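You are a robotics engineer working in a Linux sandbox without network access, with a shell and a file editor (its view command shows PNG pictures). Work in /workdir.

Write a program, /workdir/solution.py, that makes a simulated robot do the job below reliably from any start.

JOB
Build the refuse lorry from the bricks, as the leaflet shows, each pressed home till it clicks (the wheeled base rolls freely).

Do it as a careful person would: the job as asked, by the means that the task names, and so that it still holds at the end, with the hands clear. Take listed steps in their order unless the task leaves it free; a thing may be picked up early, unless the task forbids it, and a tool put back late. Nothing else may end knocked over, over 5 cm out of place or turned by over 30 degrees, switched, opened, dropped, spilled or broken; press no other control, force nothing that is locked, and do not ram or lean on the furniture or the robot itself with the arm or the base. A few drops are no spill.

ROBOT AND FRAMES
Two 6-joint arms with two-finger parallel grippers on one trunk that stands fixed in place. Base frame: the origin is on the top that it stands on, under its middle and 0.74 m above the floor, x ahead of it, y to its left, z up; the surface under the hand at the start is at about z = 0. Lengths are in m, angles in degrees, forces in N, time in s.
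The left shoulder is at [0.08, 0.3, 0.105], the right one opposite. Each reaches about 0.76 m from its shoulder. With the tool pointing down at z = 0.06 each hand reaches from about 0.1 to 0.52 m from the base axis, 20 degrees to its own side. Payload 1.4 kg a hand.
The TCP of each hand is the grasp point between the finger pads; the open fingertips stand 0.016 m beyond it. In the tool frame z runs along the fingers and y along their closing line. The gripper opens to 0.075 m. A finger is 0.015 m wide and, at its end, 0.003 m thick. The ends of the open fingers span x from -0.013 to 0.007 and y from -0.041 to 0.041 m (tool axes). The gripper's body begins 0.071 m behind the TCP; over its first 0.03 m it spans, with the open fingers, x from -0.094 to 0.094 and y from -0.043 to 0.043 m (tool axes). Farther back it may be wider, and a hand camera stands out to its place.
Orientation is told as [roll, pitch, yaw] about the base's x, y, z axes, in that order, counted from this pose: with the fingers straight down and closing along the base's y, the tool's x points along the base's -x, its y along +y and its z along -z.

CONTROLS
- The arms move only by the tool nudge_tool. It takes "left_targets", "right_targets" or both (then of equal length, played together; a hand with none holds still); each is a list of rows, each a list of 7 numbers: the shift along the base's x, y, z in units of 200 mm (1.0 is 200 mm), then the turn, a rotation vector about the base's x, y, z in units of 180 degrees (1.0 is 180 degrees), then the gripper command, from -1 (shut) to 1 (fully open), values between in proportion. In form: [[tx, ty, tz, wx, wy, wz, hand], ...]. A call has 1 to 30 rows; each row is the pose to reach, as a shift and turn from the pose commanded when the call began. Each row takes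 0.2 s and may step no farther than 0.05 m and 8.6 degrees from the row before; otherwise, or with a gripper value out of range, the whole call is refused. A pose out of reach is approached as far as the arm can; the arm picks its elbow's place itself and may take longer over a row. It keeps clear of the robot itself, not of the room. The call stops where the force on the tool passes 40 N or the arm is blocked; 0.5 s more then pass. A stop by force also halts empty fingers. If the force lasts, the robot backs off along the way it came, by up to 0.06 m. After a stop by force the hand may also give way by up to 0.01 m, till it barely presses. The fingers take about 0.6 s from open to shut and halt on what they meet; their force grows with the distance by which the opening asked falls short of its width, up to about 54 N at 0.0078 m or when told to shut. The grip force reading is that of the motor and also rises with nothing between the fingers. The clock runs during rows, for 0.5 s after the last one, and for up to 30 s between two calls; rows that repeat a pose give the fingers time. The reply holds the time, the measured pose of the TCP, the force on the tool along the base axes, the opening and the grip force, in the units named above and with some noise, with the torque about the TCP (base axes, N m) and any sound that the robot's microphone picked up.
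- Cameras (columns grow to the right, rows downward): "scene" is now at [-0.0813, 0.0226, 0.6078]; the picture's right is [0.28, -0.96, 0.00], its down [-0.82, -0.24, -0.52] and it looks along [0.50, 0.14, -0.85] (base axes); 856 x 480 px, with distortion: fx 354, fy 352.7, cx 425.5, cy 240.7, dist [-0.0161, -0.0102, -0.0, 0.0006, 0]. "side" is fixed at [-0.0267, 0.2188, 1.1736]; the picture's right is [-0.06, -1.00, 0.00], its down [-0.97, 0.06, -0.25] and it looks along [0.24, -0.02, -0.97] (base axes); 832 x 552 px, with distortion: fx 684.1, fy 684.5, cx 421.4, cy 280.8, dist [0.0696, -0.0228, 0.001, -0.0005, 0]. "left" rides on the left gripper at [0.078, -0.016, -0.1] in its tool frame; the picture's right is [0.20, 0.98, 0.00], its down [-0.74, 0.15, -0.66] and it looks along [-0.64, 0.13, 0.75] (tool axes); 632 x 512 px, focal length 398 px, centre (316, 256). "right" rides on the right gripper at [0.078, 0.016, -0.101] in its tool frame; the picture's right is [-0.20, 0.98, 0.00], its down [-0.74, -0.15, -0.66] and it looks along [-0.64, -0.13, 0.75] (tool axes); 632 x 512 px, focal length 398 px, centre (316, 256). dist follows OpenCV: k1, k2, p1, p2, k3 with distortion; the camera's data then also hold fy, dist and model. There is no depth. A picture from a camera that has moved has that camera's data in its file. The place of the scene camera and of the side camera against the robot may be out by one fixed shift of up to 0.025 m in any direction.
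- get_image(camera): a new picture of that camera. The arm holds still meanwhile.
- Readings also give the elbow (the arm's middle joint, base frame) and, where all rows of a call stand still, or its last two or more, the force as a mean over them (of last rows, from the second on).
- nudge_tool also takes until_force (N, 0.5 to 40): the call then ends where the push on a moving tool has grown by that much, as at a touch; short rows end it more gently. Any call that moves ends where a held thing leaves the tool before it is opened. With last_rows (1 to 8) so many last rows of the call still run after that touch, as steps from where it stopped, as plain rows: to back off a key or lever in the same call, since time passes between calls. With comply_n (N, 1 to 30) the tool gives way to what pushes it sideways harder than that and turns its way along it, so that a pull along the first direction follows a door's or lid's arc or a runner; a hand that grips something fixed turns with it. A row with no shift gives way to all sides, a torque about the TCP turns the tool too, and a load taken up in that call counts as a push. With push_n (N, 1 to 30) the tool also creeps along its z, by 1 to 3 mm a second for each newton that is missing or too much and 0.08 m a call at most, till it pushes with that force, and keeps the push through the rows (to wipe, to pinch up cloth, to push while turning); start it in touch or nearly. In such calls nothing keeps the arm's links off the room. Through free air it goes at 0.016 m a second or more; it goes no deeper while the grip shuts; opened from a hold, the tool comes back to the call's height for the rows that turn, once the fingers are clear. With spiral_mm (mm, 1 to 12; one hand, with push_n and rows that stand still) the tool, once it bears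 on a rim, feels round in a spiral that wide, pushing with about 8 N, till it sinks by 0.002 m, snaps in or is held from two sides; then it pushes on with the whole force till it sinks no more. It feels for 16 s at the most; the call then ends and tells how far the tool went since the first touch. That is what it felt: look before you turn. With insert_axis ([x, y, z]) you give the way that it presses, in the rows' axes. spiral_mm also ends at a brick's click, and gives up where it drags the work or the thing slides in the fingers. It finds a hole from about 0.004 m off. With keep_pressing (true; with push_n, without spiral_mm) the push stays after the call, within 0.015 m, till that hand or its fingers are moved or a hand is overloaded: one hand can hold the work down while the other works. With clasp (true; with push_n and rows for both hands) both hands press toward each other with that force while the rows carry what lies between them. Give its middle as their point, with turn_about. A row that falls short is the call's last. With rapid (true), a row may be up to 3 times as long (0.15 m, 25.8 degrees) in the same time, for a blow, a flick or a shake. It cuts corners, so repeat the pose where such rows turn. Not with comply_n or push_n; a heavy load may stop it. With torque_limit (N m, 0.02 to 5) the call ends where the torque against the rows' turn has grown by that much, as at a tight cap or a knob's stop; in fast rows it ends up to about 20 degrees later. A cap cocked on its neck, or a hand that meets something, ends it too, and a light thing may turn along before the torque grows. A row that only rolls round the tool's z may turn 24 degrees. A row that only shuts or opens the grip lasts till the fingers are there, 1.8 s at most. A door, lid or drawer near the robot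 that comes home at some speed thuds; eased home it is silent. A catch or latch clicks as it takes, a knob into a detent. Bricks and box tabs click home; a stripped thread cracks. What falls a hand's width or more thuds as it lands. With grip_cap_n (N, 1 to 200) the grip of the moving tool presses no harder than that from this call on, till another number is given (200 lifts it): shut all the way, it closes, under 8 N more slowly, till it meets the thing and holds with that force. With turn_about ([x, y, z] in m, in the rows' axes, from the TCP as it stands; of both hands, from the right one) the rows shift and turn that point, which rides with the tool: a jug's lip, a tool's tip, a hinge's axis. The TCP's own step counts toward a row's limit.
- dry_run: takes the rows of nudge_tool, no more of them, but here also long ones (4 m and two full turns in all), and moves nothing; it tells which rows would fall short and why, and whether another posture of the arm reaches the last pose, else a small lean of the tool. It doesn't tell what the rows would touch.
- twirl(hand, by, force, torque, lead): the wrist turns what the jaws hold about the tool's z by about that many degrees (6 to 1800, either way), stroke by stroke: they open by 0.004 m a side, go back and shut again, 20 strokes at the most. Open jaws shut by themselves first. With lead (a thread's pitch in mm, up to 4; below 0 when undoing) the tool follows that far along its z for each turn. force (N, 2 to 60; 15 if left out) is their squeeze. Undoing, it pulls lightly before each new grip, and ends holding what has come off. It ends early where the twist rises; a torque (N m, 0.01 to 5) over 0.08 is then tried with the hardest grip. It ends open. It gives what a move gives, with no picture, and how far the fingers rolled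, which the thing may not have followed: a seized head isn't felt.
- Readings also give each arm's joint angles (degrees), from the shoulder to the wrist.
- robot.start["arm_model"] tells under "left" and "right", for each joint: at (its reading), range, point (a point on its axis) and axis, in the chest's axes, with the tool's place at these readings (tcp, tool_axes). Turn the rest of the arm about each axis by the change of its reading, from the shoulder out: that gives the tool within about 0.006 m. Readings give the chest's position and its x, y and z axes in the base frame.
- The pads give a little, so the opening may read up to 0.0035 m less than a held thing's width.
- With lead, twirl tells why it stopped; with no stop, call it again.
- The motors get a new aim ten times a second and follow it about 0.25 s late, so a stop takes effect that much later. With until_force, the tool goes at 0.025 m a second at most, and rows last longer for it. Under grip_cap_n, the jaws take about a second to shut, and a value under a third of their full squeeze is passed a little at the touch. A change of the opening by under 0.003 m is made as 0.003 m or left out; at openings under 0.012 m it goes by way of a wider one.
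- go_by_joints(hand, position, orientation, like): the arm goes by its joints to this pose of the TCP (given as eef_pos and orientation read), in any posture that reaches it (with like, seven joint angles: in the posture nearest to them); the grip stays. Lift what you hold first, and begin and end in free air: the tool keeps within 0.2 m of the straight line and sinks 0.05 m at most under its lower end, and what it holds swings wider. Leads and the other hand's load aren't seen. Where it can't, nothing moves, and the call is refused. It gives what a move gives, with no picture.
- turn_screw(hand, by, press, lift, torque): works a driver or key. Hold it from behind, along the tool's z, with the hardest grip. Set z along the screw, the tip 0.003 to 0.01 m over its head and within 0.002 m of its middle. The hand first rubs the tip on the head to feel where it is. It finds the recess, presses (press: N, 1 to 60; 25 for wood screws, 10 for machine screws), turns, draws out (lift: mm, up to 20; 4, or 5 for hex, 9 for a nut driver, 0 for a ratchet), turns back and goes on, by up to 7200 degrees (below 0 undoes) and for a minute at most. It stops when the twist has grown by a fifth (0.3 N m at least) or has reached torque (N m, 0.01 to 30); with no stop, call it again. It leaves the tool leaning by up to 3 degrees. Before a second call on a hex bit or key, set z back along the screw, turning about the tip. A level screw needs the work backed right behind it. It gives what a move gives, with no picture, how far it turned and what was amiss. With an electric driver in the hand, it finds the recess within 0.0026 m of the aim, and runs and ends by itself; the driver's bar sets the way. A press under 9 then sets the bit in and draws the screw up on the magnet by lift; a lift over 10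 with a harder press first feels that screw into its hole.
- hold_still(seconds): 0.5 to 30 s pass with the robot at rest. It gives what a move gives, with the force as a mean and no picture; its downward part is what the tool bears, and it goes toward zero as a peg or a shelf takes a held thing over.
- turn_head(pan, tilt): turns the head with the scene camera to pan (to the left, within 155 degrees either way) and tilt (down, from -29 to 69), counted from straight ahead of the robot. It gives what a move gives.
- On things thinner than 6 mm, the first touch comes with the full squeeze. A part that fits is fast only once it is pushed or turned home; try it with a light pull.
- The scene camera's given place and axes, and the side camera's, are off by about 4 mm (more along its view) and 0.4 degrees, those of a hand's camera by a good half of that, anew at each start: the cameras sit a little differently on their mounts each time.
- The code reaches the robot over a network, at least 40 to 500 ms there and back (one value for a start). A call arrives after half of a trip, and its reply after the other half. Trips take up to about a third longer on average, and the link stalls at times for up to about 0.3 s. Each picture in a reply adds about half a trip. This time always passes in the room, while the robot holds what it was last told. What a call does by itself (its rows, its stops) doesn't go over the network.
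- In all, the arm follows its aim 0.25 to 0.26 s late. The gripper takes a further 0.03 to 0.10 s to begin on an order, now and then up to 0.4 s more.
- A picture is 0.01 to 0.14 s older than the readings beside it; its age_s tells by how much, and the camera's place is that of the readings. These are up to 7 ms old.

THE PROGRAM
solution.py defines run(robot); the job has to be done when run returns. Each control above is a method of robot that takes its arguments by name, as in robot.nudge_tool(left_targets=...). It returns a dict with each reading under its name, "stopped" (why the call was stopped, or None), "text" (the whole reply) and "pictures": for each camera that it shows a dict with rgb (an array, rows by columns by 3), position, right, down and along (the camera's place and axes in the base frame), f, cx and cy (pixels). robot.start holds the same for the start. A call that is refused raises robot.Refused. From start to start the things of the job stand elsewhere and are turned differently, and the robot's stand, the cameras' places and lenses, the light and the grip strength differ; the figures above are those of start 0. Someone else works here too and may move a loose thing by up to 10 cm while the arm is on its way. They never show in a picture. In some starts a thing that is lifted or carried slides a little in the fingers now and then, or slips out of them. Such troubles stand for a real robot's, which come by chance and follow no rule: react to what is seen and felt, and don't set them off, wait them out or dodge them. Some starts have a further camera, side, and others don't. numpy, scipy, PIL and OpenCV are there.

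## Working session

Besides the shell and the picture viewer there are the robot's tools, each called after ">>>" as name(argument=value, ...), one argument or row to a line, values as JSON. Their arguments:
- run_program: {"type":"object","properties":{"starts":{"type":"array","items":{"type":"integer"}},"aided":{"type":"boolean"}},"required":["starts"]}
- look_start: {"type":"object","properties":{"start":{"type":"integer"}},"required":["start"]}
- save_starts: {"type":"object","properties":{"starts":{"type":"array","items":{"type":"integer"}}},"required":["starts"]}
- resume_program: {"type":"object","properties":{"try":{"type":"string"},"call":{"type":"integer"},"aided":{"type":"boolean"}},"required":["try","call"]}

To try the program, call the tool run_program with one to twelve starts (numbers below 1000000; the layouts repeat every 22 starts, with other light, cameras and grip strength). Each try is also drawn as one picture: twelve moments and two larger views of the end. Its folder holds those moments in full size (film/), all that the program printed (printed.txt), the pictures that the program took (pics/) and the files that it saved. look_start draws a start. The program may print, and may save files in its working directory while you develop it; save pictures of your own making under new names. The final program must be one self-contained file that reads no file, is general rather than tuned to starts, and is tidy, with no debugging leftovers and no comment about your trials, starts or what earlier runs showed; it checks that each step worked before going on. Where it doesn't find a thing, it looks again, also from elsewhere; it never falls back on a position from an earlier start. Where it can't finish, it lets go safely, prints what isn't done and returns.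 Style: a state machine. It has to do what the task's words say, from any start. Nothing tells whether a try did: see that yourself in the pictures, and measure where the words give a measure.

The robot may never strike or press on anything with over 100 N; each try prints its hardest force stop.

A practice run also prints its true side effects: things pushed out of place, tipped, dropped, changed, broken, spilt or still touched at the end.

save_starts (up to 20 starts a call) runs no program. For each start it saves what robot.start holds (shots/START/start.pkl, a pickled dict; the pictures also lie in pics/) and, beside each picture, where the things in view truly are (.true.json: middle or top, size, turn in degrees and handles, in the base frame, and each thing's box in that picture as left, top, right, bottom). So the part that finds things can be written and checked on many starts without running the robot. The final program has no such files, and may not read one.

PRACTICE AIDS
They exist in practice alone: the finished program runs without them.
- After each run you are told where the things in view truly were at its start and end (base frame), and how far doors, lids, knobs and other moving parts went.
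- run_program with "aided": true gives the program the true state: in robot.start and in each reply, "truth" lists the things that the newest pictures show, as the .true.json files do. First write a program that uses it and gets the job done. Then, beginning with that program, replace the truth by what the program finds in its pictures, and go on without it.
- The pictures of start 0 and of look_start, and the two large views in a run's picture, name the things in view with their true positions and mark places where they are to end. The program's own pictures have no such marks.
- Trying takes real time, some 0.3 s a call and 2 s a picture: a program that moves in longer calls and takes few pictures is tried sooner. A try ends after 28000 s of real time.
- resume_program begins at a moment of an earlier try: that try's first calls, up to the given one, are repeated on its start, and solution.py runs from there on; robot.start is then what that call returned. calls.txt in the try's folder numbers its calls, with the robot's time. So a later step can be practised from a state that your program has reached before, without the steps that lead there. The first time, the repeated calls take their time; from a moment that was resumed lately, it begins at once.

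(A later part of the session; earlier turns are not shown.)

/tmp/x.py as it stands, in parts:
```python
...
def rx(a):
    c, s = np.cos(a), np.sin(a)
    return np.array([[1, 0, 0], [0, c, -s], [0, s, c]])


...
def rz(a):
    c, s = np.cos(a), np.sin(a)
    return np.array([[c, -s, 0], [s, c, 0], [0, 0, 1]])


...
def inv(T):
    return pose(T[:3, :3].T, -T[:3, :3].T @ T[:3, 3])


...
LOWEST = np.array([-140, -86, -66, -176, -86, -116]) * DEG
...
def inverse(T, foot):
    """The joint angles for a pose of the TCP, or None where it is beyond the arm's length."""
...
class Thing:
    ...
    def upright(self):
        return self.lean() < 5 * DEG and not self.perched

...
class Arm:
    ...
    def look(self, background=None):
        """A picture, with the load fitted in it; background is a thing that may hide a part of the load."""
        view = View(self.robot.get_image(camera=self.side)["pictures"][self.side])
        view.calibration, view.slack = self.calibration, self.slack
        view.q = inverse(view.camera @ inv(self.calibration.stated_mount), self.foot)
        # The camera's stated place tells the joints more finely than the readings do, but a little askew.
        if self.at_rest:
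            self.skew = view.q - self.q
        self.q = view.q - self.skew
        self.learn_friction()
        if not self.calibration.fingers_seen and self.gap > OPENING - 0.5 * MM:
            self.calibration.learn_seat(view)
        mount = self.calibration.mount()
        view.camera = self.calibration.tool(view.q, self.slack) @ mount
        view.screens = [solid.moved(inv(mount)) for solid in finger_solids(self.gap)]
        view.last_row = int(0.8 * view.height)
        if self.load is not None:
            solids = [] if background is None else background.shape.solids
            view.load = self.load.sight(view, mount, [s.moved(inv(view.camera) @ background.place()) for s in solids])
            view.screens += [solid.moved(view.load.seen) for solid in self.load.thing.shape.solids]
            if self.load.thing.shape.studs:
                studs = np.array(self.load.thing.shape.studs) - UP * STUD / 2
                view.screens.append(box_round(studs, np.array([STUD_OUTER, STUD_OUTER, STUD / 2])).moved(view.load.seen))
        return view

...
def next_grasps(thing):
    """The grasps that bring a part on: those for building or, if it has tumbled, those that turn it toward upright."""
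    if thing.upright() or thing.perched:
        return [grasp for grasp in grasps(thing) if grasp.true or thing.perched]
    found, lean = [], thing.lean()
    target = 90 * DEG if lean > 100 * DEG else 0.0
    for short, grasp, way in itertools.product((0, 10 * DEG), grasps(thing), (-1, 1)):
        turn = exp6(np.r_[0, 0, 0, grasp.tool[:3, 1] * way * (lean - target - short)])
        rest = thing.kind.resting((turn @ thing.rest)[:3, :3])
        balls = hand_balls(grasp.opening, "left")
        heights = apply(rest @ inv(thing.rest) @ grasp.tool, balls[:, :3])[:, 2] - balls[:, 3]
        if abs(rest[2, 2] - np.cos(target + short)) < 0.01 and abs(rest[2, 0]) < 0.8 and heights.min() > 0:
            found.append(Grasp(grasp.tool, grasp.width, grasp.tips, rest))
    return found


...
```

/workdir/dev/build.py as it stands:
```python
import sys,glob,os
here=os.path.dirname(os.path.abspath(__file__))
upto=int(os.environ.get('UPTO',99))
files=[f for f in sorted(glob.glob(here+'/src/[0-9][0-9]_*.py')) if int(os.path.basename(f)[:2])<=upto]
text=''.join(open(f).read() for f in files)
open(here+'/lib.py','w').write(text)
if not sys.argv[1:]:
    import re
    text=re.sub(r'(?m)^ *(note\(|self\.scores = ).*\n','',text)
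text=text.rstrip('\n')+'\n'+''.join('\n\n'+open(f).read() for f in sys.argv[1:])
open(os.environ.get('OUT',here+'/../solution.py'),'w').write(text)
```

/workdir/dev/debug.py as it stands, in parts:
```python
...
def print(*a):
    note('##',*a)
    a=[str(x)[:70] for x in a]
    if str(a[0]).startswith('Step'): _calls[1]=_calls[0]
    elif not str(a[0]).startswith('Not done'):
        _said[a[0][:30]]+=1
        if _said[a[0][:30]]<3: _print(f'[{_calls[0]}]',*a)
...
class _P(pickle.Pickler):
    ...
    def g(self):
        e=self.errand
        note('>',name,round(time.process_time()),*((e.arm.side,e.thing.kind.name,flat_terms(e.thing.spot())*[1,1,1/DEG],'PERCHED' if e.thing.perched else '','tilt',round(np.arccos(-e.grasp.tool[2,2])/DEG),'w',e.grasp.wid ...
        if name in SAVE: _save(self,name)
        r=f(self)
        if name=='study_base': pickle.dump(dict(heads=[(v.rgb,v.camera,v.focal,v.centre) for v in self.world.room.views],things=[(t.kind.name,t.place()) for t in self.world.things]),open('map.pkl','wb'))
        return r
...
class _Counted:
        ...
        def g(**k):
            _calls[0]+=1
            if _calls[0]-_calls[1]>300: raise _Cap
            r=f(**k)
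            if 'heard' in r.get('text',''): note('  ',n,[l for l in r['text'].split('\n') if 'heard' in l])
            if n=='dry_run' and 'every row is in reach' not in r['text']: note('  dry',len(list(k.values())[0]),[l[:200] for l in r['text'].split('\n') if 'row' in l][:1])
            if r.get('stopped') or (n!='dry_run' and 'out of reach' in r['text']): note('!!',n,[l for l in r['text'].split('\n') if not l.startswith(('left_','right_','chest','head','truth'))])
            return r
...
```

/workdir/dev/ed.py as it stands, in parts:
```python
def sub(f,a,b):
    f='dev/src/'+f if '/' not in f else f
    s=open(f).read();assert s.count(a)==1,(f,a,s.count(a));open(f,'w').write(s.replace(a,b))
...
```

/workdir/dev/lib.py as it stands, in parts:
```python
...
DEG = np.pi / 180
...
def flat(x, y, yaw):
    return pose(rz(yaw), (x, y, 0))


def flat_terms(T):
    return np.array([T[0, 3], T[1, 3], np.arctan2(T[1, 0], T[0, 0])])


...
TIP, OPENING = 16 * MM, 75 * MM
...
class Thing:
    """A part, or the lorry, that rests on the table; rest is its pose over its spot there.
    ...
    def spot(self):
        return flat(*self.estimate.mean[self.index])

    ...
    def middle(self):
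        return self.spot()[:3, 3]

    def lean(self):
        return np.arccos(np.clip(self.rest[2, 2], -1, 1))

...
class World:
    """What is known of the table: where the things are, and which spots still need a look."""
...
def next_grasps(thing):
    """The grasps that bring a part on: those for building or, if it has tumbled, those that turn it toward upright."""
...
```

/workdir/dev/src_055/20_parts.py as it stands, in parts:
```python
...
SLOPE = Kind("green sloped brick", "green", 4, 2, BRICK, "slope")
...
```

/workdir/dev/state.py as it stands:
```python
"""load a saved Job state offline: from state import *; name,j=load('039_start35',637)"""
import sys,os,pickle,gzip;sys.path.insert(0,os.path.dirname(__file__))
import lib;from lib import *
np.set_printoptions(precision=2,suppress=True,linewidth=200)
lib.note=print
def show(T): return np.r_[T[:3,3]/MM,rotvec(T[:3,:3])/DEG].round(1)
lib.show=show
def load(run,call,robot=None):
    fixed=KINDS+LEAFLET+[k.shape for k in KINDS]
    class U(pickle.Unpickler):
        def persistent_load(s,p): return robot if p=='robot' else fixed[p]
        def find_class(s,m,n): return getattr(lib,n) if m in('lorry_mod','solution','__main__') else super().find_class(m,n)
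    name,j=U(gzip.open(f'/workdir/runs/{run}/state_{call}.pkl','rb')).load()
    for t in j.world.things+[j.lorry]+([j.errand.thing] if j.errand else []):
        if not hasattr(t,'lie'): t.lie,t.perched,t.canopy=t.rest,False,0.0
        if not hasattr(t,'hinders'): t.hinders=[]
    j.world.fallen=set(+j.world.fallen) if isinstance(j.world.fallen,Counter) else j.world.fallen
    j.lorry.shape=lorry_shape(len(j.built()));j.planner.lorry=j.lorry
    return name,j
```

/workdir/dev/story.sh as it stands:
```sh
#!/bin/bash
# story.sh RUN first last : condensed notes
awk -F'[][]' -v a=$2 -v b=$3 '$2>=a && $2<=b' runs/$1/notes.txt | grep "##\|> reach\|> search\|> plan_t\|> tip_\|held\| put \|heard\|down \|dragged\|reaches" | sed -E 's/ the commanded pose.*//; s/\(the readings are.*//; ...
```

```bash
cd /workdir; cat dev/src/80_job.py | tail -n +331
```

```text
        return view, fit

    def bring(self):
        """Brings the part over its slot, clear above the lorry."""
        arm = self.errand.arm
        if self.world.lost_lorry is not None:
            raise Trouble("the lorry has gone from its place")
        for attempt in range(4):
            if not arm.load.sits_well():
                raise Trouble(f"the {self.to_do[0].kind.name} sits badly in the fingers")
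            goal = arm.readings(self.tool_at(self.clear_height()))
            if attempt == 0:
                arm.travel(goal)
            elif abs(goal - arm.readings(arm.tool()))[0] > 0.45 * DEG:
                arm.follow(joint_path([arm.q, goal]) + [goal])
            else:
                break
            self.sight_lorry(12 * MM)
            note("  over", (arm.readings(self.tool_at(self.clear_height())) - arm.readings(arm.tool())) / DEG, self.scores)
        return self.lower

    def lower(self):
        """Comes down to just over the studs without swinging, the wrist bent a little to keep clear of a neighbour."""
        arm, slot = self.errand.arm, self.to_do[0]
        height = (inv(self.lorry.place()) @ arm.tool() @ arm.load.seat)[2, 3] - slot.pose[2, 3]
        end = self.tool_at(self.HOVER)
        path = [np.r_[arm.q[0], q[1:]] for q in arm.line(self.tool_at(min(height, self.clear_height())), end, 0.007)]
        aside = shift(*self.lorry.place()[:3, :3] @ slot.open_side() * 4 * MM)
        bend = arm.correction(arm.calibration.tool(path[-1], arm.slack) @ arm.load.seat, aside @ end @ arm.load.seat, path[-1])
        arm.follow([q + np.r_[0, 0, 0, bend[1:]] for q in path[:1] * 3 + path])
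        arm.settle()
        return self.align

    def align(self):
        """Steers the part by sight till the shoulder alone will bring it down on its studs."""
        arm, slot = self.errand.arm, self.to_do[0]
        outward, across = self.TRIMS[self.presses % len(self.TRIMS)]
        trim = slot.open_side() * 0.3 * MM + [outward * (np.sign(slot.pose[0, 3]) or 1), across, STUD]
        goal, levers = shift(*trim) @ self.slot_goal(), np.array([0.25, 0.18, 0.044])
        for attempt in range(22):
            view, fit = self.sight_lorry()
            if fit.score < 0.45:
                break
            relative = inv(fit.seen) @ view.load.seen
            change = arm.correction(self.lorry.place() @ relative, self.lorry.place() @ goal)
            miss = np.abs(change[1:] * levers)
            note("  align", change[1:] * levers / MM, "h", round((relative - goal)[2, 3] / MM, 1), show(shift(*-goal[:3, 3]) @ relative @ inv(pose(goal[:3, :3])))[3:5], self.scores)
            if (relative - goal)[2, 3] < 1.2 * MM:
                arm.lift_a_little(3 * MM)
            elif miss.max() > (0.25 + 0.012 * attempt) * MM:
                arm.flick(change[1:] * (miss > 0.2 * MM))
            else:
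                self.stoop = change[0]
                return self.press
        return self.start_over

    def press(self):
        """Sets the part on its studs, leans on it if they have entered, and makes sure by ear or by eye that it is down.

        No picture is taken while the hand leans, since a click would go unheard meanwhile.
        """
        arm, slot, goal = self.errand.arm, self.to_do[0], self.slot_goal()
        self.presses += 1

        def offset():
            view, fit = self.sight_lorry(strain=1 * MM)
            relative = inv(fit.seen) @ view.load.seen
            note("  at", show(shift(*-goal[:3, 3]) @ relative @ inv(pose(goal[:3, :3]))), self.scores)
            return (relative - goal)[:3, 3], rotvec(relative[:3, :3] @ goal[:3, :3].T)[0]

        q = arm.touch_down(self.stoop)
        before, tilt = offset()
        entered = np.array([1.4, 0.8, 3.8 if slot.over_axle else 4.5]) + 0.15 * max(self.presses - 4, 0)
        if (np.abs(before) > entered * MM).any():
            return self.try_lifting
        point = apply(self.lorry.place(), goal[:3, 3] + slot.camera_side * slot.over_axle * 2.5 * MM)
        self.errand.may_be_fast = True
        try:
            arm.bear_down(q, point, 33, np.clip(1 * DEG - tilt, 1 * DEG, 2.6 * DEG) * slot.kind.length / (4 * PITCH))
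            if self.unheard() >= 0:
                note("  rock")
                arm.send([arm.aim + arm.tipping(point) * 1 * DEG] * 5)
            arm.send([q, arm.q])
        except Trouble:
            arm.settle()
        if self.unheard() < 0 or 2 * MM < (before - offset()[0])[2] < 6 * MM:
            return self.release
        return self.try_lifting

    def unheard(self):
        """How many more parts are built in than have clicked."""
        return len(self.built()) - self.world.clicks

    def try_lifting(self):
        """Lifts a part that may not have gone in; if the lorry comes along, it is fast after all."""
        arm, pressed = self.errand.arm, self.errand.arm.q
        arm.lift_a_little(6 * MM)
        view, staying = self.sight_lorry(strain=0.3 * MM)
        seen = view.load.seen @ inv(self.slot_goal())
        spread = np.diag(np.square([1 * MM] * 3 + [1 * DEG] * 3))
        hanging = view.fit(self.lorry.shape, view.slide(self.lorry.shape, seen, 6)[1], seen, spread)
        fit = max(staying, hanging, key=lambda fit: fit.score)
        rise = (inv(fit.seen) @ seen)[2, 3]
        note("  lifted", round(staying.score, 2), round(hanging.score, 2), round(rise / MM, 1))
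        if fit.score < 0.45:
            raise Trouble("the lorry has slipped from under the part")
        if rise < 2.5 * MM:
            arm.follow([pressed] * 3)
            return self.release
        self.errand.may_be_fast = False
        return self.align if self.presses % 4 else self.start_over

    def start_over(self):
        """Takes the part back up, where it is in full view, for a fresh approach or a fresh grip."""
        arm = self.errand.arm
        arm.glide(self.tool_at(self.clear_height()))
        arm.load.reference = None
        self.setbacks += 1
        if self.setbacks % 2 == 0:
            raise Trouble(f"the {self.to_do[0].kind.name} will not go home")
        return self.bring

    def release(self):
        arm = self.errand.arm
        arm.load = None
        self.count_built(len(self.built()) + 1)
        arm.set_gap(self.errand.grasp.opening)
        arm.rise(max(self.lorry.top() + TIP + 16 * MM - arm.tool()[2, 3], 35 * MM))
        return self.decide

    def built(self):
        return LEAFLET[:len(LEAFLET) - len(self.to_do)]

    def count_built(self, count):
        """Notes that so many of the leaflet's parts are on the lorry."""
        self.unchecked, self.to_do = count > len(self.built()), LEAFLET[count:]
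        self.lorry.shape = lorry_shape(count)
        self.world.stock = Counter([BASE] + [slot.kind for slot in self.to_do])

    def inspect(self):
        """Looks at the part just built in. One that has neither clicked nor shows in its place is looked for."""
        arm, slot, world, lorry = self.planner.builder, self.built()[-1], self.world, self.lorry
        below, snug = lorry_shape(len(self.built()) - 1), np.diag(np.square([0.3 * MM] * 3 + [0.3 * DEG] * 3))
        point = apply(lorry.place(), slot.pose[:3, 3] * [0.6, 0, 1] + slot.kind.height * UP)
        arm.other.park()
        for twist, pitch in itertools.product((0, 30, -30), (-20, -28, -12)):
            q = arm.vantage(point, twist, pitch)
            if q is not None and arm.reaches(q):
                break
        view = arm.look()
        seen = world.find(view, lorry, 8 * MM).seen
        fit = view.fit(below, seen, seen, snug * 9, [solid.moved(seen @ slot.pose) for solid in slot.kind.shape.solids])
        place = fit.seen @ slot.pose
        part = view.fit(slot.kind.shape, place, place, snug, [solid.moved(fit.seen) for solid in below.solids], (2, 2))
        note("  inspect", round(fit.score, 2), round(part.score, 2), part.count, q is not None)
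        if self.unheard() > 0 and fit.score < 0.45:
            world.forget(lorry)
            raise Trouble("the lorry is not where it was")
        world.estimate.loosen(lorry.index, Thing.LOOSE / 10)
        if self.unheard() > 0 and part.score < 0.45:
            self.count_built(len(self.built()) - 1)
            world.fallen.add(slot.kind)
            world.doubt(lorry.middle(), 0.14)
            self.may_be_laden = True
            raise Trouble(f"the {slot.kind.name} is not in its place")
        self.unchecked = False
        self.setbacks = self.errands = self.presses = 0
        print(f"Step {slot.step}: the {slot.kind.name} is in its place.")
        world.survey(view)
        self.excused *= bool(self.to_do)
        return self.decide

    def open_spots(self):
        """The spots at which the shut fingers can get at the parts built so far, the latest first."""
        solids, balls = self.lorry.shape.solids, self.planner.builder.balls(0.0)

        def is_open(spot):
            fingers = apply(shift(z=5 * MM) @ spot, balls[:, :3])
            return all(solid.distance(apply(spot, TIP * UP)) > -1 * MM
                       and (solid.distance(fingers) > balls[:, 3] + 2.5 * MM).all() for solid in solids)

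        return [spot for slot in self.built()[::-1] for spot in slot.thumb_poses() if is_open(spot)]

    def tamp(self):
        """Presses a spot of the lorry's top with the shut fingertips, which lays the parts under it flat."""
        arm, lorry, spot = self.planner.builder, self.lorry, self.spots.pop(0)

        def tool_at(height):
            return arm.eased(lorry.place() @ shift(z=height) @ spot)

        clear = lorry.top() + TIP + 12 * MM - spot[2, 3]
        arm.other.park()
        arm.ask_gap(0)
        arm.travel(arm.readings(tool_at(clear)))
        self.sight_lorry(8 * MM)
        arm.follow(arm.line(arm.tool(), tool_at(clear), 0.01) + arm.line(tool_at(clear), tool_at(7 * MM), 0.008))
        arm.settle()
        for _ in range(4):
            change = arm.correction(arm.tool() @ shift(z=TIP), tool_at(0) @ shift(z=TIP))
            if np.abs(change[1:3] * [0.25, 0.18]).max() < 1.2 * MM:
                break
            arm.flick(change[1:] * [1, 1, 0])
        note("  tamp", (spot[:3, 3] / MM).round(), show(inv(lorry.place() @ spot) @ arm.tool()), self.scores, self.unheard())
        try:
            arm.bear_down(arm.touch_down(change[0]), apply(tool_at(0), TIP * UP), 32)
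        finally:
            note("  tamped", show(inv(lorry.place() @ spot) @ arm.tool()), self.unheard())
            arm.send([arm.q] * 2)
            arm.rise(clear)
        return self.decide

    # Setbacks and the end.

    def recover(self):
        """Gets the hand clear; a thing that it still holds is put down, one that fell is looked for."""
        if self.errand is None:
            return self.view_room if self.scouts is None else self.search
        arm, thing, grasp = self.errand.arm, self.errand.thing, self.errand.grasp
        if self.errand.aim is not None:
            self.planner.failures.append((arm.side, self.errand.aim))
        arm.settle()
        if arm.load is not None and abs(arm.gap - grasp.width) > 6 * MM:
            print(f"The {thing.kind.name} has fallen.")
            thing.put(arm.tool() @ arm.load.seat, Thing.LOOSE)
            self.world.lose(thing)
            self.may_be_laden = np.linalg.norm(thing.middle() - self.lorry.middle()) < 0.13
            arm.load = None
        if arm.load is None:
            arm.set_gap(grasp.opening)
        if arm.clearance(arm.q, arm.balls(), arm.obstacles(15 * MM)) < -5 * MM:
            arm.rise(max(self.lorry.top() + 14 * MM, 55 * MM) - arm.lowest(arm.tool(), arm.balls()))
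        self.world.survey(arm.look())
        if arm.load is None:
            return self.decide
        spot = self.planner.spot_for(arm, arm.load, grasp, False)
        self.errand.spot = self.errand.spot if spot is None else spot
        if self.errand.spot is None:
            raise Trouble(f"there is nowhere to put the {thing.kind.name}")
        return self.put_down

    def plan_tipping(self):
        """A fallen part that is not on the table may lie on the lorry, which is therefore taken up."""
        planner = self.planner
        self.errand = planner.first_errand([self.lorry], (lambda lorry: planner.shift_lorry(lorry.spot()),))
        if self.errand is None:
            self.may_be_laden = False
            raise Trouble("no hand can get at the lorry")
        self.errand.to_tip = True
        return self.reach

    def tip_out(self):
        """Tilts the lorry toward each end, so that a loose part slides off."""
        arm, self.may_be_laden = self.errand.arm, False
        for thing in self.world.perched():
            self.world.lose(thing)
        for way in (-1, 1):
            path = self.planner.tilting_path(way)
            arm.travel(path[0], path)
            self.world.doubt(arm.tool()[:3, 3], 0.16)
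            arm.follow(path + path[-1:] * 5 + path[::-1])
            arm.look()
        return self.put_down

    def finish(self):
        for arm in self.arms:
            arm.park()
        self.world.listen(self.robot.hold_still(seconds=10))
        return self.tamp if self.spots_to_tamp() else None

    def give_up(self):
        """Sets down what a hand still holds and gets both hands clear, as far as each step can be made."""
        for arm in self.arms:
            for step in (arm.settle, arm.set_down, arm.park):
                try:
                    step()
                except Exception as trouble:
                    print(f"give_up: {trouble}")
        return None


def run(robot):
    job = Job(robot)
    job.run(job.view_room)
```

```bash
cd /workdir; sed -n 1,110p dev/src/40_kinematics.py; grep -n "def lies" -A42 dev/src/20_parts.py; cat dev/bench2.py
```

```text
# ---------------------------------------------------------------- the arm's kinematics, bulk and calibration

# Joints: swing, shoulder, elbow, wrist pitch, wrist roll, twist.
# At zero the upper arm is upright, the forearm level and the tool points down.
LOWEST = np.array([-140, -86, -66, -176, -86, -116]) * DEG
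HIGHEST = np.array([140, 116, 76, -3, 86, 116]) * DEG
STIFFNESS = np.array([80.0, 80.0, 80.0, 10.0, 10.0, 10.0])
FRICTION_LAG = np.array([0.4, 0.95, 0.75, 0.62, 0.66, 0.6]) * DEG
UPPER_ARM, FOREARM = np.array([0, 0, 0.264]), np.array([0.245, 0, 0.06])
WRIST, HAND = np.array([0, 0, -0.074]), np.array([-0.044, 0, -0.1663])
SHOULDER_OUT = 0.02
TIP, OPENING = 16 * MM, 75 * MM


def chain(q, foot):
    """Points on the six joint axes, the axes, and the pose of the TCP."""
    swung = rz(q[0])
    shoulder = foot + swung[:, 0] * SHOULDER_OUT
    elbow = shoulder + swung @ ry(q[1]) @ UPPER_ARM
    wrist = elbow + swung @ ry(q[1] + q[2]) @ FOREARM
    pitched = swung @ ry(q[1] + q[2] + q[3])
    knuckle = wrist + pitched @ WRIST
    R = pitched @ rx(q[4]) @ rz(q[5])
    points = np.array([foot, shoulder, elbow, wrist, knuckle, knuckle])
    axes = np.array([UP, swung[:, 1], swung[:, 1], swung[:, 1], pitched[:, 0], R[:, 2]])
    return points, axes, pose(R @ DOWN, knuckle + R @ HAND)


def outreach(q):
    """How far the knuckle is ahead of the swing's axis; on that axis a pose no longer tells the swing."""
    return SHOULDER_OUT + sum(link[0] * np.cos(pitch) + link[2] * np.sin(pitch)
                              for link, pitch in zip((UPPER_ARM, FOREARM, WRIST), np.cumsum(q[1:4])))


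def forward(q, foot):
    return chain(q, foot)[2]


def jacobian(q, foot, point):
    points, axes, _ = chain(q, foot)
    return np.vstack([np.cross(axes, point - points).T, axes.T])


def inverse(T, foot):
    """The joint angles for a pose of the TCP, or None where it is beyond the arm's length."""
    R = T[:3, :3] @ DOWN
    knuckle = T[:3, 3] - R @ HAND - foot
    swing = np.arctan2(knuckle[1], knuckle[0])
    R = rz(-swing) @ R
    pitch = np.arctan2(R[0, 2], R[2, 2])
    out = np.hypot(knuckle[0], knuckle[1]) - SHOULDER_OUT - WRIST[2] * np.sin(pitch)
    high = knuckle[2] - WRIST[2] * np.cos(pitch)
    upper, fore, span = UPPER_ARM[2], np.hypot(FOREARM[0], FOREARM[2]), np.hypot(out, high)
    if not upper - fore < span < upper + fore:
        return None
    shoulder = np.arctan2(out, high) - np.arccos((upper ** 2 + span ** 2 - fore ** 2) / (2 * upper * span))
    elbow = np.arccos((span ** 2 - upper ** 2 - fore ** 2) / (2 * upper * fore)) - np.arctan2(FOREARM[0], FOREARM[2])
    return np.array([swing, shoulder, elbow, pitch - shoulder - elbow,
                     -np.arcsin(np.clip(R[1, 2], -1, 1)), np.arctan2(R[1, 0], R[1, 1])])


def finger_solids(gap):
    """The two fingers in the tool frame, each as a slim end and a thick root."""
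    end = [(7, 0, 16), (7, 3, 16), (-7.5, 0, 16), (-7.5, 3, 16), (7, 0.5, -15), (7, 7, -15), (-31, 1, -15), (-31, 4, -15)]
    root = end[4:] + [(7, 3, -65), (7, 24, -65), (7, 24, -50), (-60, 3, -52), (-60, 12, -52), (-60, 3, -71), (-60, 20, -71)]
    return [Solid(np.array(part) * [MM, side * MM, MM] + [0, side * gap / 2, 0])
            for side in (-1, 1) for part in (end, root)]


def fingertips():
    """The outline of the open fingers' ends, as the hand's camera sees it."""
    shape = Shape()
    for side in (-1, 1):
        outline = np.array([(6.3, 6.2, -4.1), (6.3, 2.6, 15.9), (5.4, 0.1, 15.7), (-5.1, -0.1, 15.2), (-23.8, 0.3, -5.7)])
        outline = outline * [MM, side * MM, MM] + [0, side * OPENING / 2, 0]
        for a, b in zip(outline, outline[1:]):
            shape.line(a, b)
    return shape


def hand_balls(gap, side):
    """Balls (x, y, z, radius) in the tool frame that fill the fingers, the gripper and the camera."""
    out = 1 if side == "right" else -1
    balls = [(x, y, -75, 22) for x in (-72, -43, -14) for y in (-24, 24)]
    balls += [(-44, 0, -110, 34), (-44, 0, -150, 34), (-44, 0, -185, 40)]
    balls += [(20, 10 * out, -100, 12), (48, 13 * out, -100, 12), (80, 16 * out, -103, 24)]
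    blade = [(14, -6, 2), (7, -10, 2.5), (-1, -16, 3), (-10, -23, 4), (-21, -30, 6), (-37, -40, 9), (-56, -68, 14)]
    for (z, far, radius), sign in itertools.product(blade, (-1, 1)):
        balls += [(x, sign * (gap / MM / 2 + radius - 0.5), z, radius) for x in np.linspace(7 - radius, far, 4)]
    return np.array(balls) * MM


def link_balls(points, axes):
    """Balls along the upper arm, the forearm and the wrist's outboard motor, given the joints' axes."""
    _, shoulder, elbow, wrist, knuckle, _ = points
    bulge = elbow + (wrist - elbow) * 0.2 + 0.035 * UP
    centres = [shoulder + t * (elbow - shoulder) for t in (0.5, 0.75, 1.0)]
    centres += [bulge + t * (wrist - bulge) for t in (0, 0.33, 0.67, 1)]
    centres += [(wrist + knuckle) / 2 + 0.04 * axes[4], knuckle + 0.058 * axes[4]]
    return np.c_[centres, [0.045, 0.045, 0.075] + [0.042] * 6]


def segment_distance(points, a, b):
    along = np.clip((points - a) @ (b - a) / ((b - a) @ (b - a)), 0, 1)
    return np.linalg.norm(points - a - np.outer(along, b - a), axis=1)


class Filter:
130:    def lies(self):
131-        """The ways in which it may lie on the table: upright, or else as after a fall."""
132-        rotations = [rx(np.pi / 2), rx(np.pi)]
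133-        if self.width > self.height == BRICK:
134-            rotations += [rx(-np.pi / 2 - np.arctan2(PITCH / 2 - STUD_OUTER, STUD))]
135-        if self.form == "slope":
136-            rotations += [rx(-np.pi / 2), rx(138.6 * DEG)]
137-        if self.form == "round":
138-            rotations += [rx(np.pi / 2) @ rz(spin * DEG) for spin in (30, 60)]
139-        if self.length > self.width and self.height == BRICK:
140-            rotations += [ry(np.pi / 2)]
141-        return [np.eye(4)] + [self.resting(rotation) for rotation in rotations]
142-
143-    def nearest_lie(self, place):
144-        """The way of lying that is most like a pose, and that pose turned by the part's symmetry to match it."""
145-        places = [place @ flat(0, 0, turn) for turn in np.arange(0, 2 * np.pi - 0.1, self.period)]
146-        return max(itertools.product(places, self.lies), key=lambda pair: pair[0][2, :3] @ pair[1][2, :3])
147-
148-
149-BASE = Kind("wheeled base", "dark", 8, 4, DECK, "base")
150-GREEN = Kind("green 2x4 brick", "green", 4, 2, BRICK)
151-SLOPE = Kind("green sloped brick", "green", 4, 2, BRICK, "slope")
152-BLACK_PLATE = Kind("black plate", "dark", 4, 2, PLATE)
153-WHITE_PLATE = Kind("white plate", "pale", 4, 2, PLATE)
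154-WINDOW = Kind("window frame", "pale", 4, 1, 2 * BRICK, "window")
155-ORANGE = Kind("orange 2x4 brick", "orange", 4, 2, BRICK)
156-ORANGE_SLIM = Kind("orange 1x4 brick", "orange", 4, 1, BRICK)
157-ORANGE_PLATE = Kind("orange plate", "orange", 4, 2, PLATE)
158-GREY_TILE = Kind("grey tile", "pale", 4, 2, PLATE, "tile")
159-BLUE = Kind("blue 2x2 brick", "blue", 2, 2, BRICK)
160-BEACON = Kind("yellow round brick", "yellow", 2, 2, BRICK, "round")
161-YELLOW_TILE = Kind("yellow tile", "yellow", 2, 2, PLATE, "tile")
162-KINDS = [BASE, GREEN, SLOPE, BLACK_PLATE, WHITE_PLATE, WINDOW, ORANGE, ORANGE_SLIM, ORANGE_PLATE,
163-         GREY_TILE, BLUE, BEACON, YELLOW_TILE]
164-
165-
166-class Slot:
167-    """A part's place in the lorry: in studs from the middle of the base, in plates above its deck, and its turn."""
168-
169-    def __init__(self, step, kind, x, y, level, turn):
170-        self.step, self.kind = step, kind
171-        self.pose = pose(rz(turn * DEG), (x * PITCH, y * PITCH, DECK + level * PLATE))
172-        self.camera_side = np.array([-np.sign(x), -float(x == 0), 0])
"""offline: drop a part in each lie at random spots of saved states; does the chain of errands end with a pick?"""
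import sys;sys.path.insert(0,'/workdir/dev')
from state import *
import glob,time
from multiprocessing import Pool
cv2.setNumThreads(1)
S=[]
for r in sorted(glob.glob('/workdir/runs/049_*')+glob.glob('/workdir/runs/054_*')):
    c=sorted(int(f.split('_')[-1][:-4]) for f in glob.glob(r+'/state_*.pkl'));S+=[(r.split('/')[-1],k) for k in c[1::9]]
def case(i):
    r=np.random.default_rng(i)
    while True:
        run,c=S[r.integers(len(S))];name,j=load(run,c)
        if name=='inspect' and j.to_do and j.world.lost_lorry is None: break
    w,p=j.world,j.planner;p.failures=[];j.unchecked=False;j.errand=None;p.site=j.lorry.spot()
    for a in j.arms: a.load=None;a.gap=OPENING
    kind=j.to_do[0].kind;w.things=[t for t in w.things if t.kind is not kind];li=r.integers(len(kind.lies));lie=kind.lies[li]
    for _ in range(999):
        x=j.lorry.middle()+np.r_[r.normal(0,.1,2),0];T=flat(*x[:2],r.uniform(0,6.3));P=apply(T@lie,kind.shape.points[::10])*[1,1,0]+3*MM*UP
        O=Obstacles(([s for t in w.things for s in t.bulk()]+w.room.fixtures+w.room.plates+w.room.mast,0))
        if O.distance(P).min()>2*MM and w.room.is_open(P,3*MM).all(): break
    t=Thing(w.estimate,kind,T@lie,lie,lie);w.things.append(t);log=[];t0=time.time()
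    for step in range(14):
        w.wary=World.WARY;e=p.fetch([t])
        if e is None: log.append('BARRED' if t in p.in_the_way(j.lorry.spot()) else 'NONE');break
        if e.spot is None: log.append('ok');break
        th=e.thing;log.append(('o' if th is not t else 'd' if not e.grasp.width else 't' if e.grasp.rest is not th.rest else 'f'))
        if e.grasp.width: th.taken_from.append(th.middle())
        else: p.failures.append((e.arm.side,th.spot()@e.grasp.tool))
        place=flat(*r.normal(0,1.5*MM,2),0)@e.spot@flat(0,0,r.normal(0,.02))@e.grasp.rest
        if e.grasp.rest is th.rest: th.put(place,Thing.LOOSE/10)
        else: th.lay(place)
    return i,run,c,kind.name,round(np.arccos(lie[2,2])/DEG),x[:2].round(2),''.join(log),round(time.time()-t0)
if __name__=='__main__':
    with Pool(2) as P: R=P.map(case,range(int(sys.argv[1]),int(sys.argv[2])),1)
    for r in R:
        if not r[6].endswith('ok') or len(r[6])>8: print(*r)
    print(Counter(r[6] for r in R).most_common(12),len(R))
```

```bash
cd /workdir; sh dev/story.sh runs/055_start250 890 1010 200 2>/dev/null | head -70 || cat dev/story.sh
```

```text
(no output)
```

```bash
cd /workdir; cat dev/story.sh; ls runs | grep 055; bash dev/story.sh 055_start250 890 1010 200 | head -70
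```

```text
#!/bin/bash
# story.sh RUN first last : condensed notes
awk -F'[][]' -v a=$2 -v b=$3 '$2>=a && $2<=b' runs/$1/notes.txt | grep "##\|> reach\|> search\|> plan_t\|> tip_\|held\| put \|heard\|down \|dragged\|reaches" | sed -E 's/ the commanded pose.*//; s/\(the readings are.*//; s/> (reach|search|plan_tipping|tip_out) [0-9]+/> \1/; s/  +/ /g' | cut -c1-${4:-135} | uniq -f1
055_start234
055_start242
055_start247
055_start250
055_start251
055_start252
[892] put [-0. -2.3 -1.9 0.2 0. 0.2] [0.6 0. 3.6]
[895] > reach left green sloped brick [ 0.27 0.55 -132.78] tilt 0 w 0.064 to [ 0.31 0.52 161.99]
[901] down [ 1.2 0. 0.2 -0.1 -0.1 0.2] [ 0.6 -0.8 0.3]
[904] held 0.0626 0.9 [ 0.6 -1.9 -0. 1.1 0.2 0.4]
[904] > put_down 98
[907] put [-1.3 1.3 2.5 -0. -0.4 0. ] [ 0. -0.6 3.8]
[910] > reach left green sloped brick [ 0.31 0.53 160.8 ] tilt 0 w 0.064 to [ 0.31 0.52 161.99]
[915] down [-0. -0.3 -0.4 -0.2 0. 0.5] [-0.2 -0.4 0.7]
[918] held 0.0626 0.92 [0.4 1.6 0.2 1.7 0.3 0.4]
[918] > put_down 100
[921] put [-1.2 1.4 1.8 -0.3 -0.4 -0.1] [-0.6 -0.9 2.5]
[924] > reach left green sloped brick [ 0.31 0.53 161.95] tilt 0 w 0.064 to [ 0.31 0.52 161.99]
[929] down [ 0.7 0.7 -1.7 0.1 -0.2 0.3] [-0.1 0.2 0.8]
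[932] held 0.0626 0.92 [ 0.5 1.1 -1.4 2. 0. 0.2]
[932] > put_down 101
[935] put [-0.3 -0.2 0.4 0.1 -0.2 0.1] [ 0.1 -1.1 3.2]
[938] > reach left green sloped brick [ 0.31 0.52 161.27] tilt 0 w 0.064 to [ 0.31 0.52 161.99]
[943] down [ 2.3 -0.4 -1. -0.1 0. 0.5] [ 0. -0.4 0.6]
[946] held 0.0626 0.92 [ 0.4 -0.4 -0.4 1.5 0.2 0.3]
[946] > put_down 102
[949] put [-1. 1.4 1.6 -0.2 -0.5 -0.3] [0.1 0.3 2.6]
[952] > reach left green sloped brick [ 0.31 0.53 161.99] tilt 0 w 0.064 to [ 0.31 0.52 161.99]
[957] down [ 0.9 1.1 -0.2 -0. 0.1 0.1] [ 0.1 -0.2 1. ]
[960] held 0.0626 0.92 [0.4 0.7 0.2 1.6 0.3 0.2]
[960] > put_down 103
[963] put [-0.8 1.5 1.4 -0.3 -0.6 -0.2] [-0.2 -1.4 3.1]
[966] > reach left green sloped brick [ 0.31 0.53 160.72] tilt 0 w 0.064 to [ 0.31 0.52 161.99]
[971] down [ 1.6 -0.6 -1.8 0.1 0.2 0.2] [ 0. -0.1 1.1]
[974] held 0.0626 0.91 [ 0.5 0.5 -1.1 1.7 -0. 0.1]
[974] > put_down 104
[977] put [-1. 0.5 1.5 -0. -0.2 -0.2] [-0.9 -0.8 3.7]
[980] > reach left green sloped brick [ 0.31 0.53 161.59] tilt 0 w 0.064 to [ 0.31 0.52 161.99]
[987] down [ 0.3 1.1 -0.4 -0.3 -0.1 0.3] [ 1. -0.7 0.7]
[990] held 0.0626 0.91 [0.4 1. 0. 1.6 0.4 0.3]
[990] > put_down 105
[993] put [-0.8 0.8 1.3 -0.1 -0.2 -0.2] [-0.7 -0.7 2.4]
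[996] > reach left green sloped brick [ 0.31 0.53 161.68] tilt 0 w 0.064 to [ 0.31 0.52 161.99]
[1001] down [ 1.8 1.2 -0.6 -0.1 0. 0.3] [0.4 0.6 0.9]
[1004] held 0.0626 0.92 [ 0.4 -0.2 -0.1 1.4 0.2 0.1]
[1004] > put_down 106
[1007] put [-0.9 0.4 1.2 -0.3 -0.3 -0. ] [ 0.2 -1. 2.8]
[1010] > reach left green sloped brick [ 0.31 0.53 162.66] tilt 0 w 0.064 to [ 0.31 0.52 161.99]
```

```bash
cd /workdir; sed -n 1,129p dev/src/20_parts.py | grep -n "slope" ; grep -n "class Thing" -A75 dev/src/46_world.py
```

```text
98:        self.period = 2 * np.pi if form == "slope" else np.pi / 2 if columns == rows else np.pi
101:        if form == "slope":
114:        if form == "slope":
5:class Thing:
6-    """A part, or the lorry, that rests on the table; rest is its pose over its spot there.
7-
8-    A part that has fallen on to other things is perched; lie is then how it would rest on the bare table.
9-    """
10-
11-    LOOSE = np.array([30 * MM, 30 * MM, 20 * DEG])
12-
13-    def __init__(self, estimate, kind, place, rest, lie):
14-        self.estimate, self.kind, self.shape = estimate, kind, kind.shape
15-        self.rest, self.lie, self.perched = rest, lie, rest is not lie
16-        self.last_seen, self.canopy = 0, 0.0
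17-        self.taken_from, self.hinders = [], []
18-        self.put(place, self.LOOSE)
19-
20-    def spot(self):
21-        return flat(*self.estimate.mean[self.index])
22-
23-    def place(self):
24-        return self.spot() @ self.rest
25-
26-    def middle(self):
27-        return self.spot()[:3, 3]
28-
29-    def lean(self):
30-        return np.arccos(np.clip(self.rest[2, 2], -1, 1))
31-
32-    def upright(self):
33-        return self.lean() < 5 * DEG and not self.perched
34-
35-    def top(self):
36-        return apply(self.rest, self.shape.corners())[:, 2].max()
37-
38-    def put(self, place, spread):
39-        """Notes that the thing now lies about at this place."""
40-        self.anchor = flat_terms(place @ inv(self.rest))
41-        self.index = self.estimate.add(self.anchor, np.diag(np.square(spread)))
42-
43-    def lay(self, place):
44-        """Notes that the part has been turned over, and let go about in this pose."""
45-        place, self.lie = self.kind.nearest_lie(place)
46-        self.rest, self.perched, self.canopy = self.lie, False, 0.0
47-        self.put(place, self.LOOSE / 10)
48-
49-    def slopes(self):
50-        """How its three numbers move it in its own frame."""
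51-        S = np.zeros((6, 3))
52-        S[:2, :2], S[5, 2] = rz(-self.estimate.mean[self.index[2]])[:2, :2], 1
53-        return adjoint(inv(self.rest)) @ S
54-
55-    def bodies(self):
56-        return [solid.moved(self.place()) for solid in self.shape.solids]
57-
58-    def bulk(self):
59-        groups = [self.shape.corners()]
60-        if self.kind is BASE:
61-            groups = [BASE.shape.corners(), groups[0][np.abs(groups[0][:, 1]) < BASE.width / 2]]
62-        return [box_round(corners).moved(self.place()) for corners in groups]
63-
64-
65-def freedom(rest, roam):
66-    """The covariance, in its own frame, of a thing that may have slid by about roam and turned to match."""
67-    A = adjoint(inv(rest))
68-    return A @ np.diag(np.square([roam, roam, 0, 0, 0, roam / 0.06])) @ A.T
69-
70-
71-class Blob:
72-    """A patch of one hue in a picture, to be matched with outlines as far as the picture is usable."""
73-
74-    def __init__(self, view, mask, usable):
75-        self.view, self.mask = view, mask
76-        self.small, self.usable = (image[::4, ::4].astype(np.uint8) for image in (mask, usable))
77-        self.middle, self.area = self.measure(self.small)
78-
79-    @staticmethod
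80-    def measure(small):
```

```bash
cd /workdir; export OMP_NUM_THREADS=1; ls runs/055_start250/state_*; sed -n 96,129p dev/src/20_parts.py; cat > /tmp/a.py <<'E'
import sys;sys.path.insert(0,'/workdir/dev')
from state import *
import glob
c=sorted(int(f.split('_')[-1][:-4]) for f in glob.glob('/workdir/runs/055_start250/state_*.pkl'))
name,j=load('055_start250',c[-1]);print(name,c[-1])
w,p=j.world,j.planner
for a in j.arms: a.load=None;a.gap=OPENING
w.things=[t for t in w.things if t.kind is not SLOPE]
for lie in SLOPE.lies:
    t=Thing(w.estimate,SLOPE,flat(.31,.525,161*DEG)@lie,lie,lie)
    ng=next_grasps(t)
    print('lean',round(t.lean()/DEG), lie[2,:3].round(2), Counter((round(np.arccos(g.rest[2,2])/DEG),round(g.rest[2,1],1)) for g in ng))
    w.things.append(t);w.wary=World.WARY
    p.site=j.lorry.spot()
    for way in (p.pick,p.ferry,p.put_aside):
        e=way(t)
        print('  ',way.__name__,None if e is None else (e.arm.side,e.grasp.rest[2,:3].round(2),None if e.spot is None else flat_terms(e.spot).round(2)))
    w.things.remove(t)
print(p.builder.side,p.builder.foot,j.lorry.middle())
E
python3 /tmp/a.py
```

```text
runs/055_start250/state_126.pkl
runs/055_start250/state_143.pkl
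runs/055_start250/state_156.pkl
runs/055_start250/state_181.pkl
runs/055_start250/state_206.pkl
runs/055_start250/state_216.pkl
runs/055_start250/state_232.pkl
runs/055_start250/state_249.pkl
runs/055_start250/state_278.pkl
runs/055_start250/state_313.pkl
runs/055_start250/state_326.pkl
runs/055_start250/state_419.pkl
runs/055_start250/state_450.pkl
runs/055_start250/state_478.pkl
runs/055_start250/state_499.pkl
runs/055_start250/state_508.pkl
runs/055_start250/state_533.pkl
runs/055_start250/state_562.pkl
runs/055_start250/state_581.pkl
runs/055_start250/state_612.pkl
runs/055_start250/state_631.pkl
runs/055_start250/state_636.pkl
runs/055_start250/state_639.pkl
runs/055_start250/state_642.pkl
runs/055_start250/state_645.pkl
runs/055_start250/state_675.pkl
runs/055_start250/state_690.pkl
runs/055_start250/state_702.pkl
runs/055_start250/state_727.pkl
runs/055_start250/state_748.pkl
runs/055_start250/state_777.pkl
runs/055_start250/state_800.pkl
runs/055_start250/state_830.pkl
runs/055_start250/state_855.pkl
runs/055_start250/state_861.pkl
        self.length, self.width = columns * PITCH, rows * PITCH
        self.good_score = 0.6 if colour != "dark" else 0.55 if form == "base" else 0.5
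        self.period = 2 * np.pi if form == "slope" else np.pi / 2 if columns == rows else np.pi
        self.shape = shape = Shape()
        x, y = self.length / 2 - SEAM, self.width / 2 - SEAM
        if form == "slope":
            shape.prism(x, [(-y, SEAM), (y, SEAM), (y, height), (0, height), (-y, PLATE)])
        elif form == "round":
            shape.cylinder(pose(), x - 0.15 * MM, SEAM, height, 64)
        elif form == "base":
            shape.block(x, y, height - 9.8 * MM, height)
            for along, side in itertools.product((-1, 1), (-1, 1)):
                axle = pose(rx(-side * np.pi / 2), (along * 49 * MM, 0, 13.8 * MM))
                shape.cylinder(axle, 13.6 * MM, 33.6 * MM, 46.4 * MM, 16)
        else:
            shape.block(x, y, SEAM, height)
        if form not in ("base", "round"):
            shape.hollow(columns, rows)
        if form == "slope":
            shape.stud_grid(columns, 1, height, PITCH / 2)
        elif form != "tile":
            shape.stud_grid(columns, rows, height)
        self.hue = "plain" if colour in ("dark", "pale") else colour
        shape.colours = [self.hue] * len(shape.solids)

    def resting(self, rotation):
        """Its pose over its spot on the table when it is turned thus."""
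        corners = self.shape.corners() @ rotation.T
        return pose(rotation, np.r_[-(rotation @ UP)[:2] * self.height / 2, -corners[:, 2].min()])

    def turns(self, rest):
        return np.arange(0, self.period if abs(rest[2, 2]) > 0.99 else 2 * np.pi, 7.5 * DEG)

    @cached_property
recover 861
lean 0 [0. 0. 1.] Counter({(0, np.float64(0.0)): 2})
   pick ('left', array([0., 0., 1.]), None)
   ferry ('left', array([0., 0., 1.]), array([0.31, 0.49, 2.23]))
   put_aside ('left', array([0., 0., 1.]), array([0.31, 0.52, 2.3 ]))
lean 90 [0. 1. 0.] Counter({(10, np.float64(0.2)): 5, (0, np.float64(0.0)): 3})
   pick None
   ferry ('left', array([0., 1., 0.]), array([0.31, 0.49, 0.66]))
   put_aside ('left', array([0., 1., 0.]), array([0.31, 0.52, 2.3 ]))
lean 180 [ 0.  0. -1.] Counter({(100, np.float64(-1.0)): 18, (100, np.float64(1.0)): 16, (90, np.float64(-1.0)): 9, (90, np.float64(1.0)): 9})
   pick ('left', array([ 0., -1., -0.]), array([0.31, 0.58, 0.85]))
   ferry ('left', array([ 0.,  0., -1.]), array([0.31, 0.49, 2.23]))
   put_aside ('left', array([ 0.,  0., -1.]), array([0.31, 0.52, 2.3 ]))
lean 128 [ 0.   -0.78 -0.62] Counter({(100, np.float64(-1.0)): 54, (90, np.float64(-1.0)): 43})
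   pick ('left', array([ 0., -1.,  0.]), array([0.27, 0.55, 0.89]))
   ferry ('left', array([ 0.  , -0.78, -0.62]), array([0.31, 0.49, 2.23]))
   put_aside ('left', array([ 0.  , -0.78, -0.62]), array([0.31, 0.52, 2.3 ]))
lean 90 [ 0. -1.  0.] Counter({(10, np.float64(-0.2)): 5, (0, np.float64(0.0)): 3})
   pick ('left', array([0., 0., 1.]), array([0.31, 0.58, 0.85]))
   ferry ('left', array([ 0., -1.,  0.]), array([0.31, 0.49, 2.23]))
   put_aside ('left', array([ 0., -1.,  0.]), array([0.31, 0.52, 2.3 ]))
lean 139 [ 0.    0.66 -0.75] Counter({(100, np.float64(1.0)): 48, (90, np.float64(1.0)): 40})
   pick ('left', array([-0.,  1.,  0.]), array([0.31, 0.52, 2.83]))
   ferry ('left', array([ 0.  ,  0.66, -0.75]), array([0.31, 0.49, 2.23]))
   put_aside ('left', array([ 0.  ,  0.66, -0.75]), array([0.31, 0.52, 2.3 ]))
lean 90 [-1.  0.  0.] Counter({(10, np.float64(0.0)): 5, (0, np.float64(0.0)): 3})
   pick None
   ferry ('left', array([-1.,  0.,  0.]), array([ 0.31,  0.49, -0.91]))
   put_aside ('left', array([-1.,  0.,  0.]), array([0.31, 0.52, 0.73]))
left [0.06 0.3  0.1 ] [0.34 0.2  0.  ]
```

```bash
cd /workdir; cat > /tmp/e.py <<'E'
import sys;sys.path.insert(0,'/workdir/dev')
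from ed import *
sub('50_arm',"""        view.q = inverse(view.camera @ inv(self.calibration.stated_mount), self.foot)
        # The camera's stated place tells the joints more finely than the readings do, but a little askew.
""","""        # The camera's stated place tells the joints more finely than the readings do, but a little askew.
        told = inverse(view.camera @ inv(self.calibration.stated_mount), self.foot)
        view.q = self.q + self.skew if told is None or told[2] < LOWEST[2] + 4 * DEG else told
""")
sub('20_parts',"rotations = [rx(np.pi / 2), rx(np.pi)]","rotations = [rx(-np.pi / 2), rx(np.pi)]")
sub('20_parts',"rotations += [rx(-np.pi / 2), rx(138.6 * DEG)]","rotations += [rx(138.6 * DEG)]")
sub('20_parts',"rotations += [rx(np.pi / 2) @ rz(spin * DEG) for spin in (30, 60)]","rotations += [rx(-np.pi / 2) @ rz(spin * DEG) for spin in (30, 60)]")
sub('70_plans',"""    target = 90 * DEG if lean > 100 * DEG else 0.0
""","""    # A sloped brick cannot stand on its low side: from its slanted face it is turned on till it sinks upright.
    target = 0.0 if lean < 100 * DEG else 45 * DEG if thing.kind is SLOPE and thing.rest[2, 1] > 0.1 else 90 * DEG
""")
E
cat dev/ed.py; python3 /tmp/e.py; OUT=/tmp/x.py python3 dev/build.py; export OMP_NUM_THREADS=1; python3 /tmp/a.py | grep -A1 lean; grep -n "lies\b" dev/src/*.py; ls -d runs/*start16 runs/*start38 runs/*start60 runs/*start104 shots/16 2>/dev/null
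```

```text
def sub(f,a,b):
    f='dev/src/'+f if '/' not in f else f
    s=open(f).read();assert s.count(a)==1,(f,a,s.count(a));open(f,'w').write(s.replace(a,b))
def between_(f,a,b,new):
    """replace from the start of a up to (not including) b"""
    f='dev/src/'+f if '/' not in f else f
    s=open(f).read();assert s.count(a)==1,(f,a,s.count(a));i=s.index(a);j=s.index(b,i+1) if b else len(s);open(f,'w').write(s[:i]+new+s[j:])
lean 0 [0. 0. 1.] Counter({(0, np.float64(0.0)): 2})
   pick ('left', array([0., 0., 1.]), None)
--
lean 90 [0. 1. 0.] Counter({(10, np.float64(0.2)): 5, (0, np.float64(0.0)): 3})
   pick None
--
lean 180 [ 0.  0. -1.] Counter({(100, np.float64(-1.0)): 18, (100, np.float64(1.0)): 16, (90, np.float64(-1.0)): 9, (90, np.float64(1.0)): 9})
   pick ('left', array([ 0., -1., -0.]), array([0.31, 0.58, 0.85]))
--
lean 128 [ 0.   -0.78 -0.62] Counter({(100, np.float64(-1.0)): 54, (90, np.float64(-1.0)): 43})
   pick ('left', array([ 0., -1.,  0.]), array([0.27, 0.55, 0.89]))
--
lean 90 [ 0. -1.  0.] Counter({(10, np.float64(-0.2)): 5, (0, np.float64(0.0)): 3})
   pick ('left', array([0., 0., 1.]), array([0.31, 0.58, 0.85]))
--
lean 139 [ 0.    0.66 -0.75] Counter({(100, np.float64(1.0)): 48, (90, np.float64(1.0)): 40})
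   pick ('left', array([-0.,  1.,  0.]), array([0.31, 0.52, 2.83]))
--
lean 90 [-1.  0.  0.] Counter({(10, np.float64(0.0)): 5, (0, np.float64(0.0)): 3})
   pick None
dev/src/20_parts.py:62:        """The inner edge of the walls and the ends of the tubes, which show when a part lies on its back."""
dev/src/20_parts.py:130:    def lies(self):
dev/src/20_parts.py:146:        return max(itertools.product(places, self.lies), key=lambda pair: pair[0][2, :3] @ pair[1][2, :3])
dev/src/46_world.py:39:        """Notes that the thing now lies about at this place."""
dev/src/46_world.py:138:        starts = [start(kind.lies[i % 2 * chance.integers(len(kind.lies))], 36 * DEG * (i % 5 > 0)) for i in range(1600)]
dev/src/46_world.py:328:                   for kind in kinds for rest in (kind.lies if kind in self.fallen else kind.lies[:1])]
dev/src/46_world.py:376:            fits = [self.guess(blob, kind.shape, lie, kind.turns(lie)) for lie in kind.lies]
dev/src/80_job.py:119:        """A part that lies on other things goes first. If the lorry bars the way to a part, the lorry is moved."""
dev/src/80_job.py:291:            raise Trouble(f"something lies under the {thing.kind.name}")
runs/030_start16
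runs/034_start38
runs/040_start60
runs/042_start60
runs/043_start60
runs/044_start60
runs/045_start60
runs/046_start104
shots/16Traceback (most recent call last):
  File "/tmp/e.py", line 3, in <module>
    sub('50_arm',"""        view.q = inverse(view.camera @ inv(self.calibration.stated_mount), self.foot)
    ~~~^^^^^^^^^^^^^^^^^^^^^^^^^^^^^^^^^^^^^^^^^^^^^^^^^^^^^^^^^^^^^^^^^^^^^^^^^^^^^^^^^^^^^^^^^^^^^^^^^^
            # The camera's stated place tells the joints more finely than the readings do, but a little askew.
            ^^^^^^^^^^^^^^^^^^^^^^^^^^^^^^^^^^^^^^^^^^^^^^^^^^^^^^^^^^^^^^^^^^^^^^^^^^^^^^^^^^^^^^^^^^^^^^^^^^
    ...<2 lines>...
            view.q = self.q + self.skew if told is None or told[2] < LOWEST[2] + 4 * DEG else told
            ^^^^^^^^^^^^^^^^^^^^^^^^^^^^^^^^^^^^^^^^^^^^^^^^^^^^^^^^^^^^^^^^^^^^^^^^^^^^^^^^^^^^^^
    """)
    ^^^^
  File "/workdir/dev/ed.py", line 3, in sub
    s=open(f).read();assert s.count(a)==1,(f,a,s.count(a));open(f,'w').write(s.replace(a,b))
      ~~~~^^^
FileNotFoundError: [Errno 2] No such file or directory: 'dev/src/50_arm'
```

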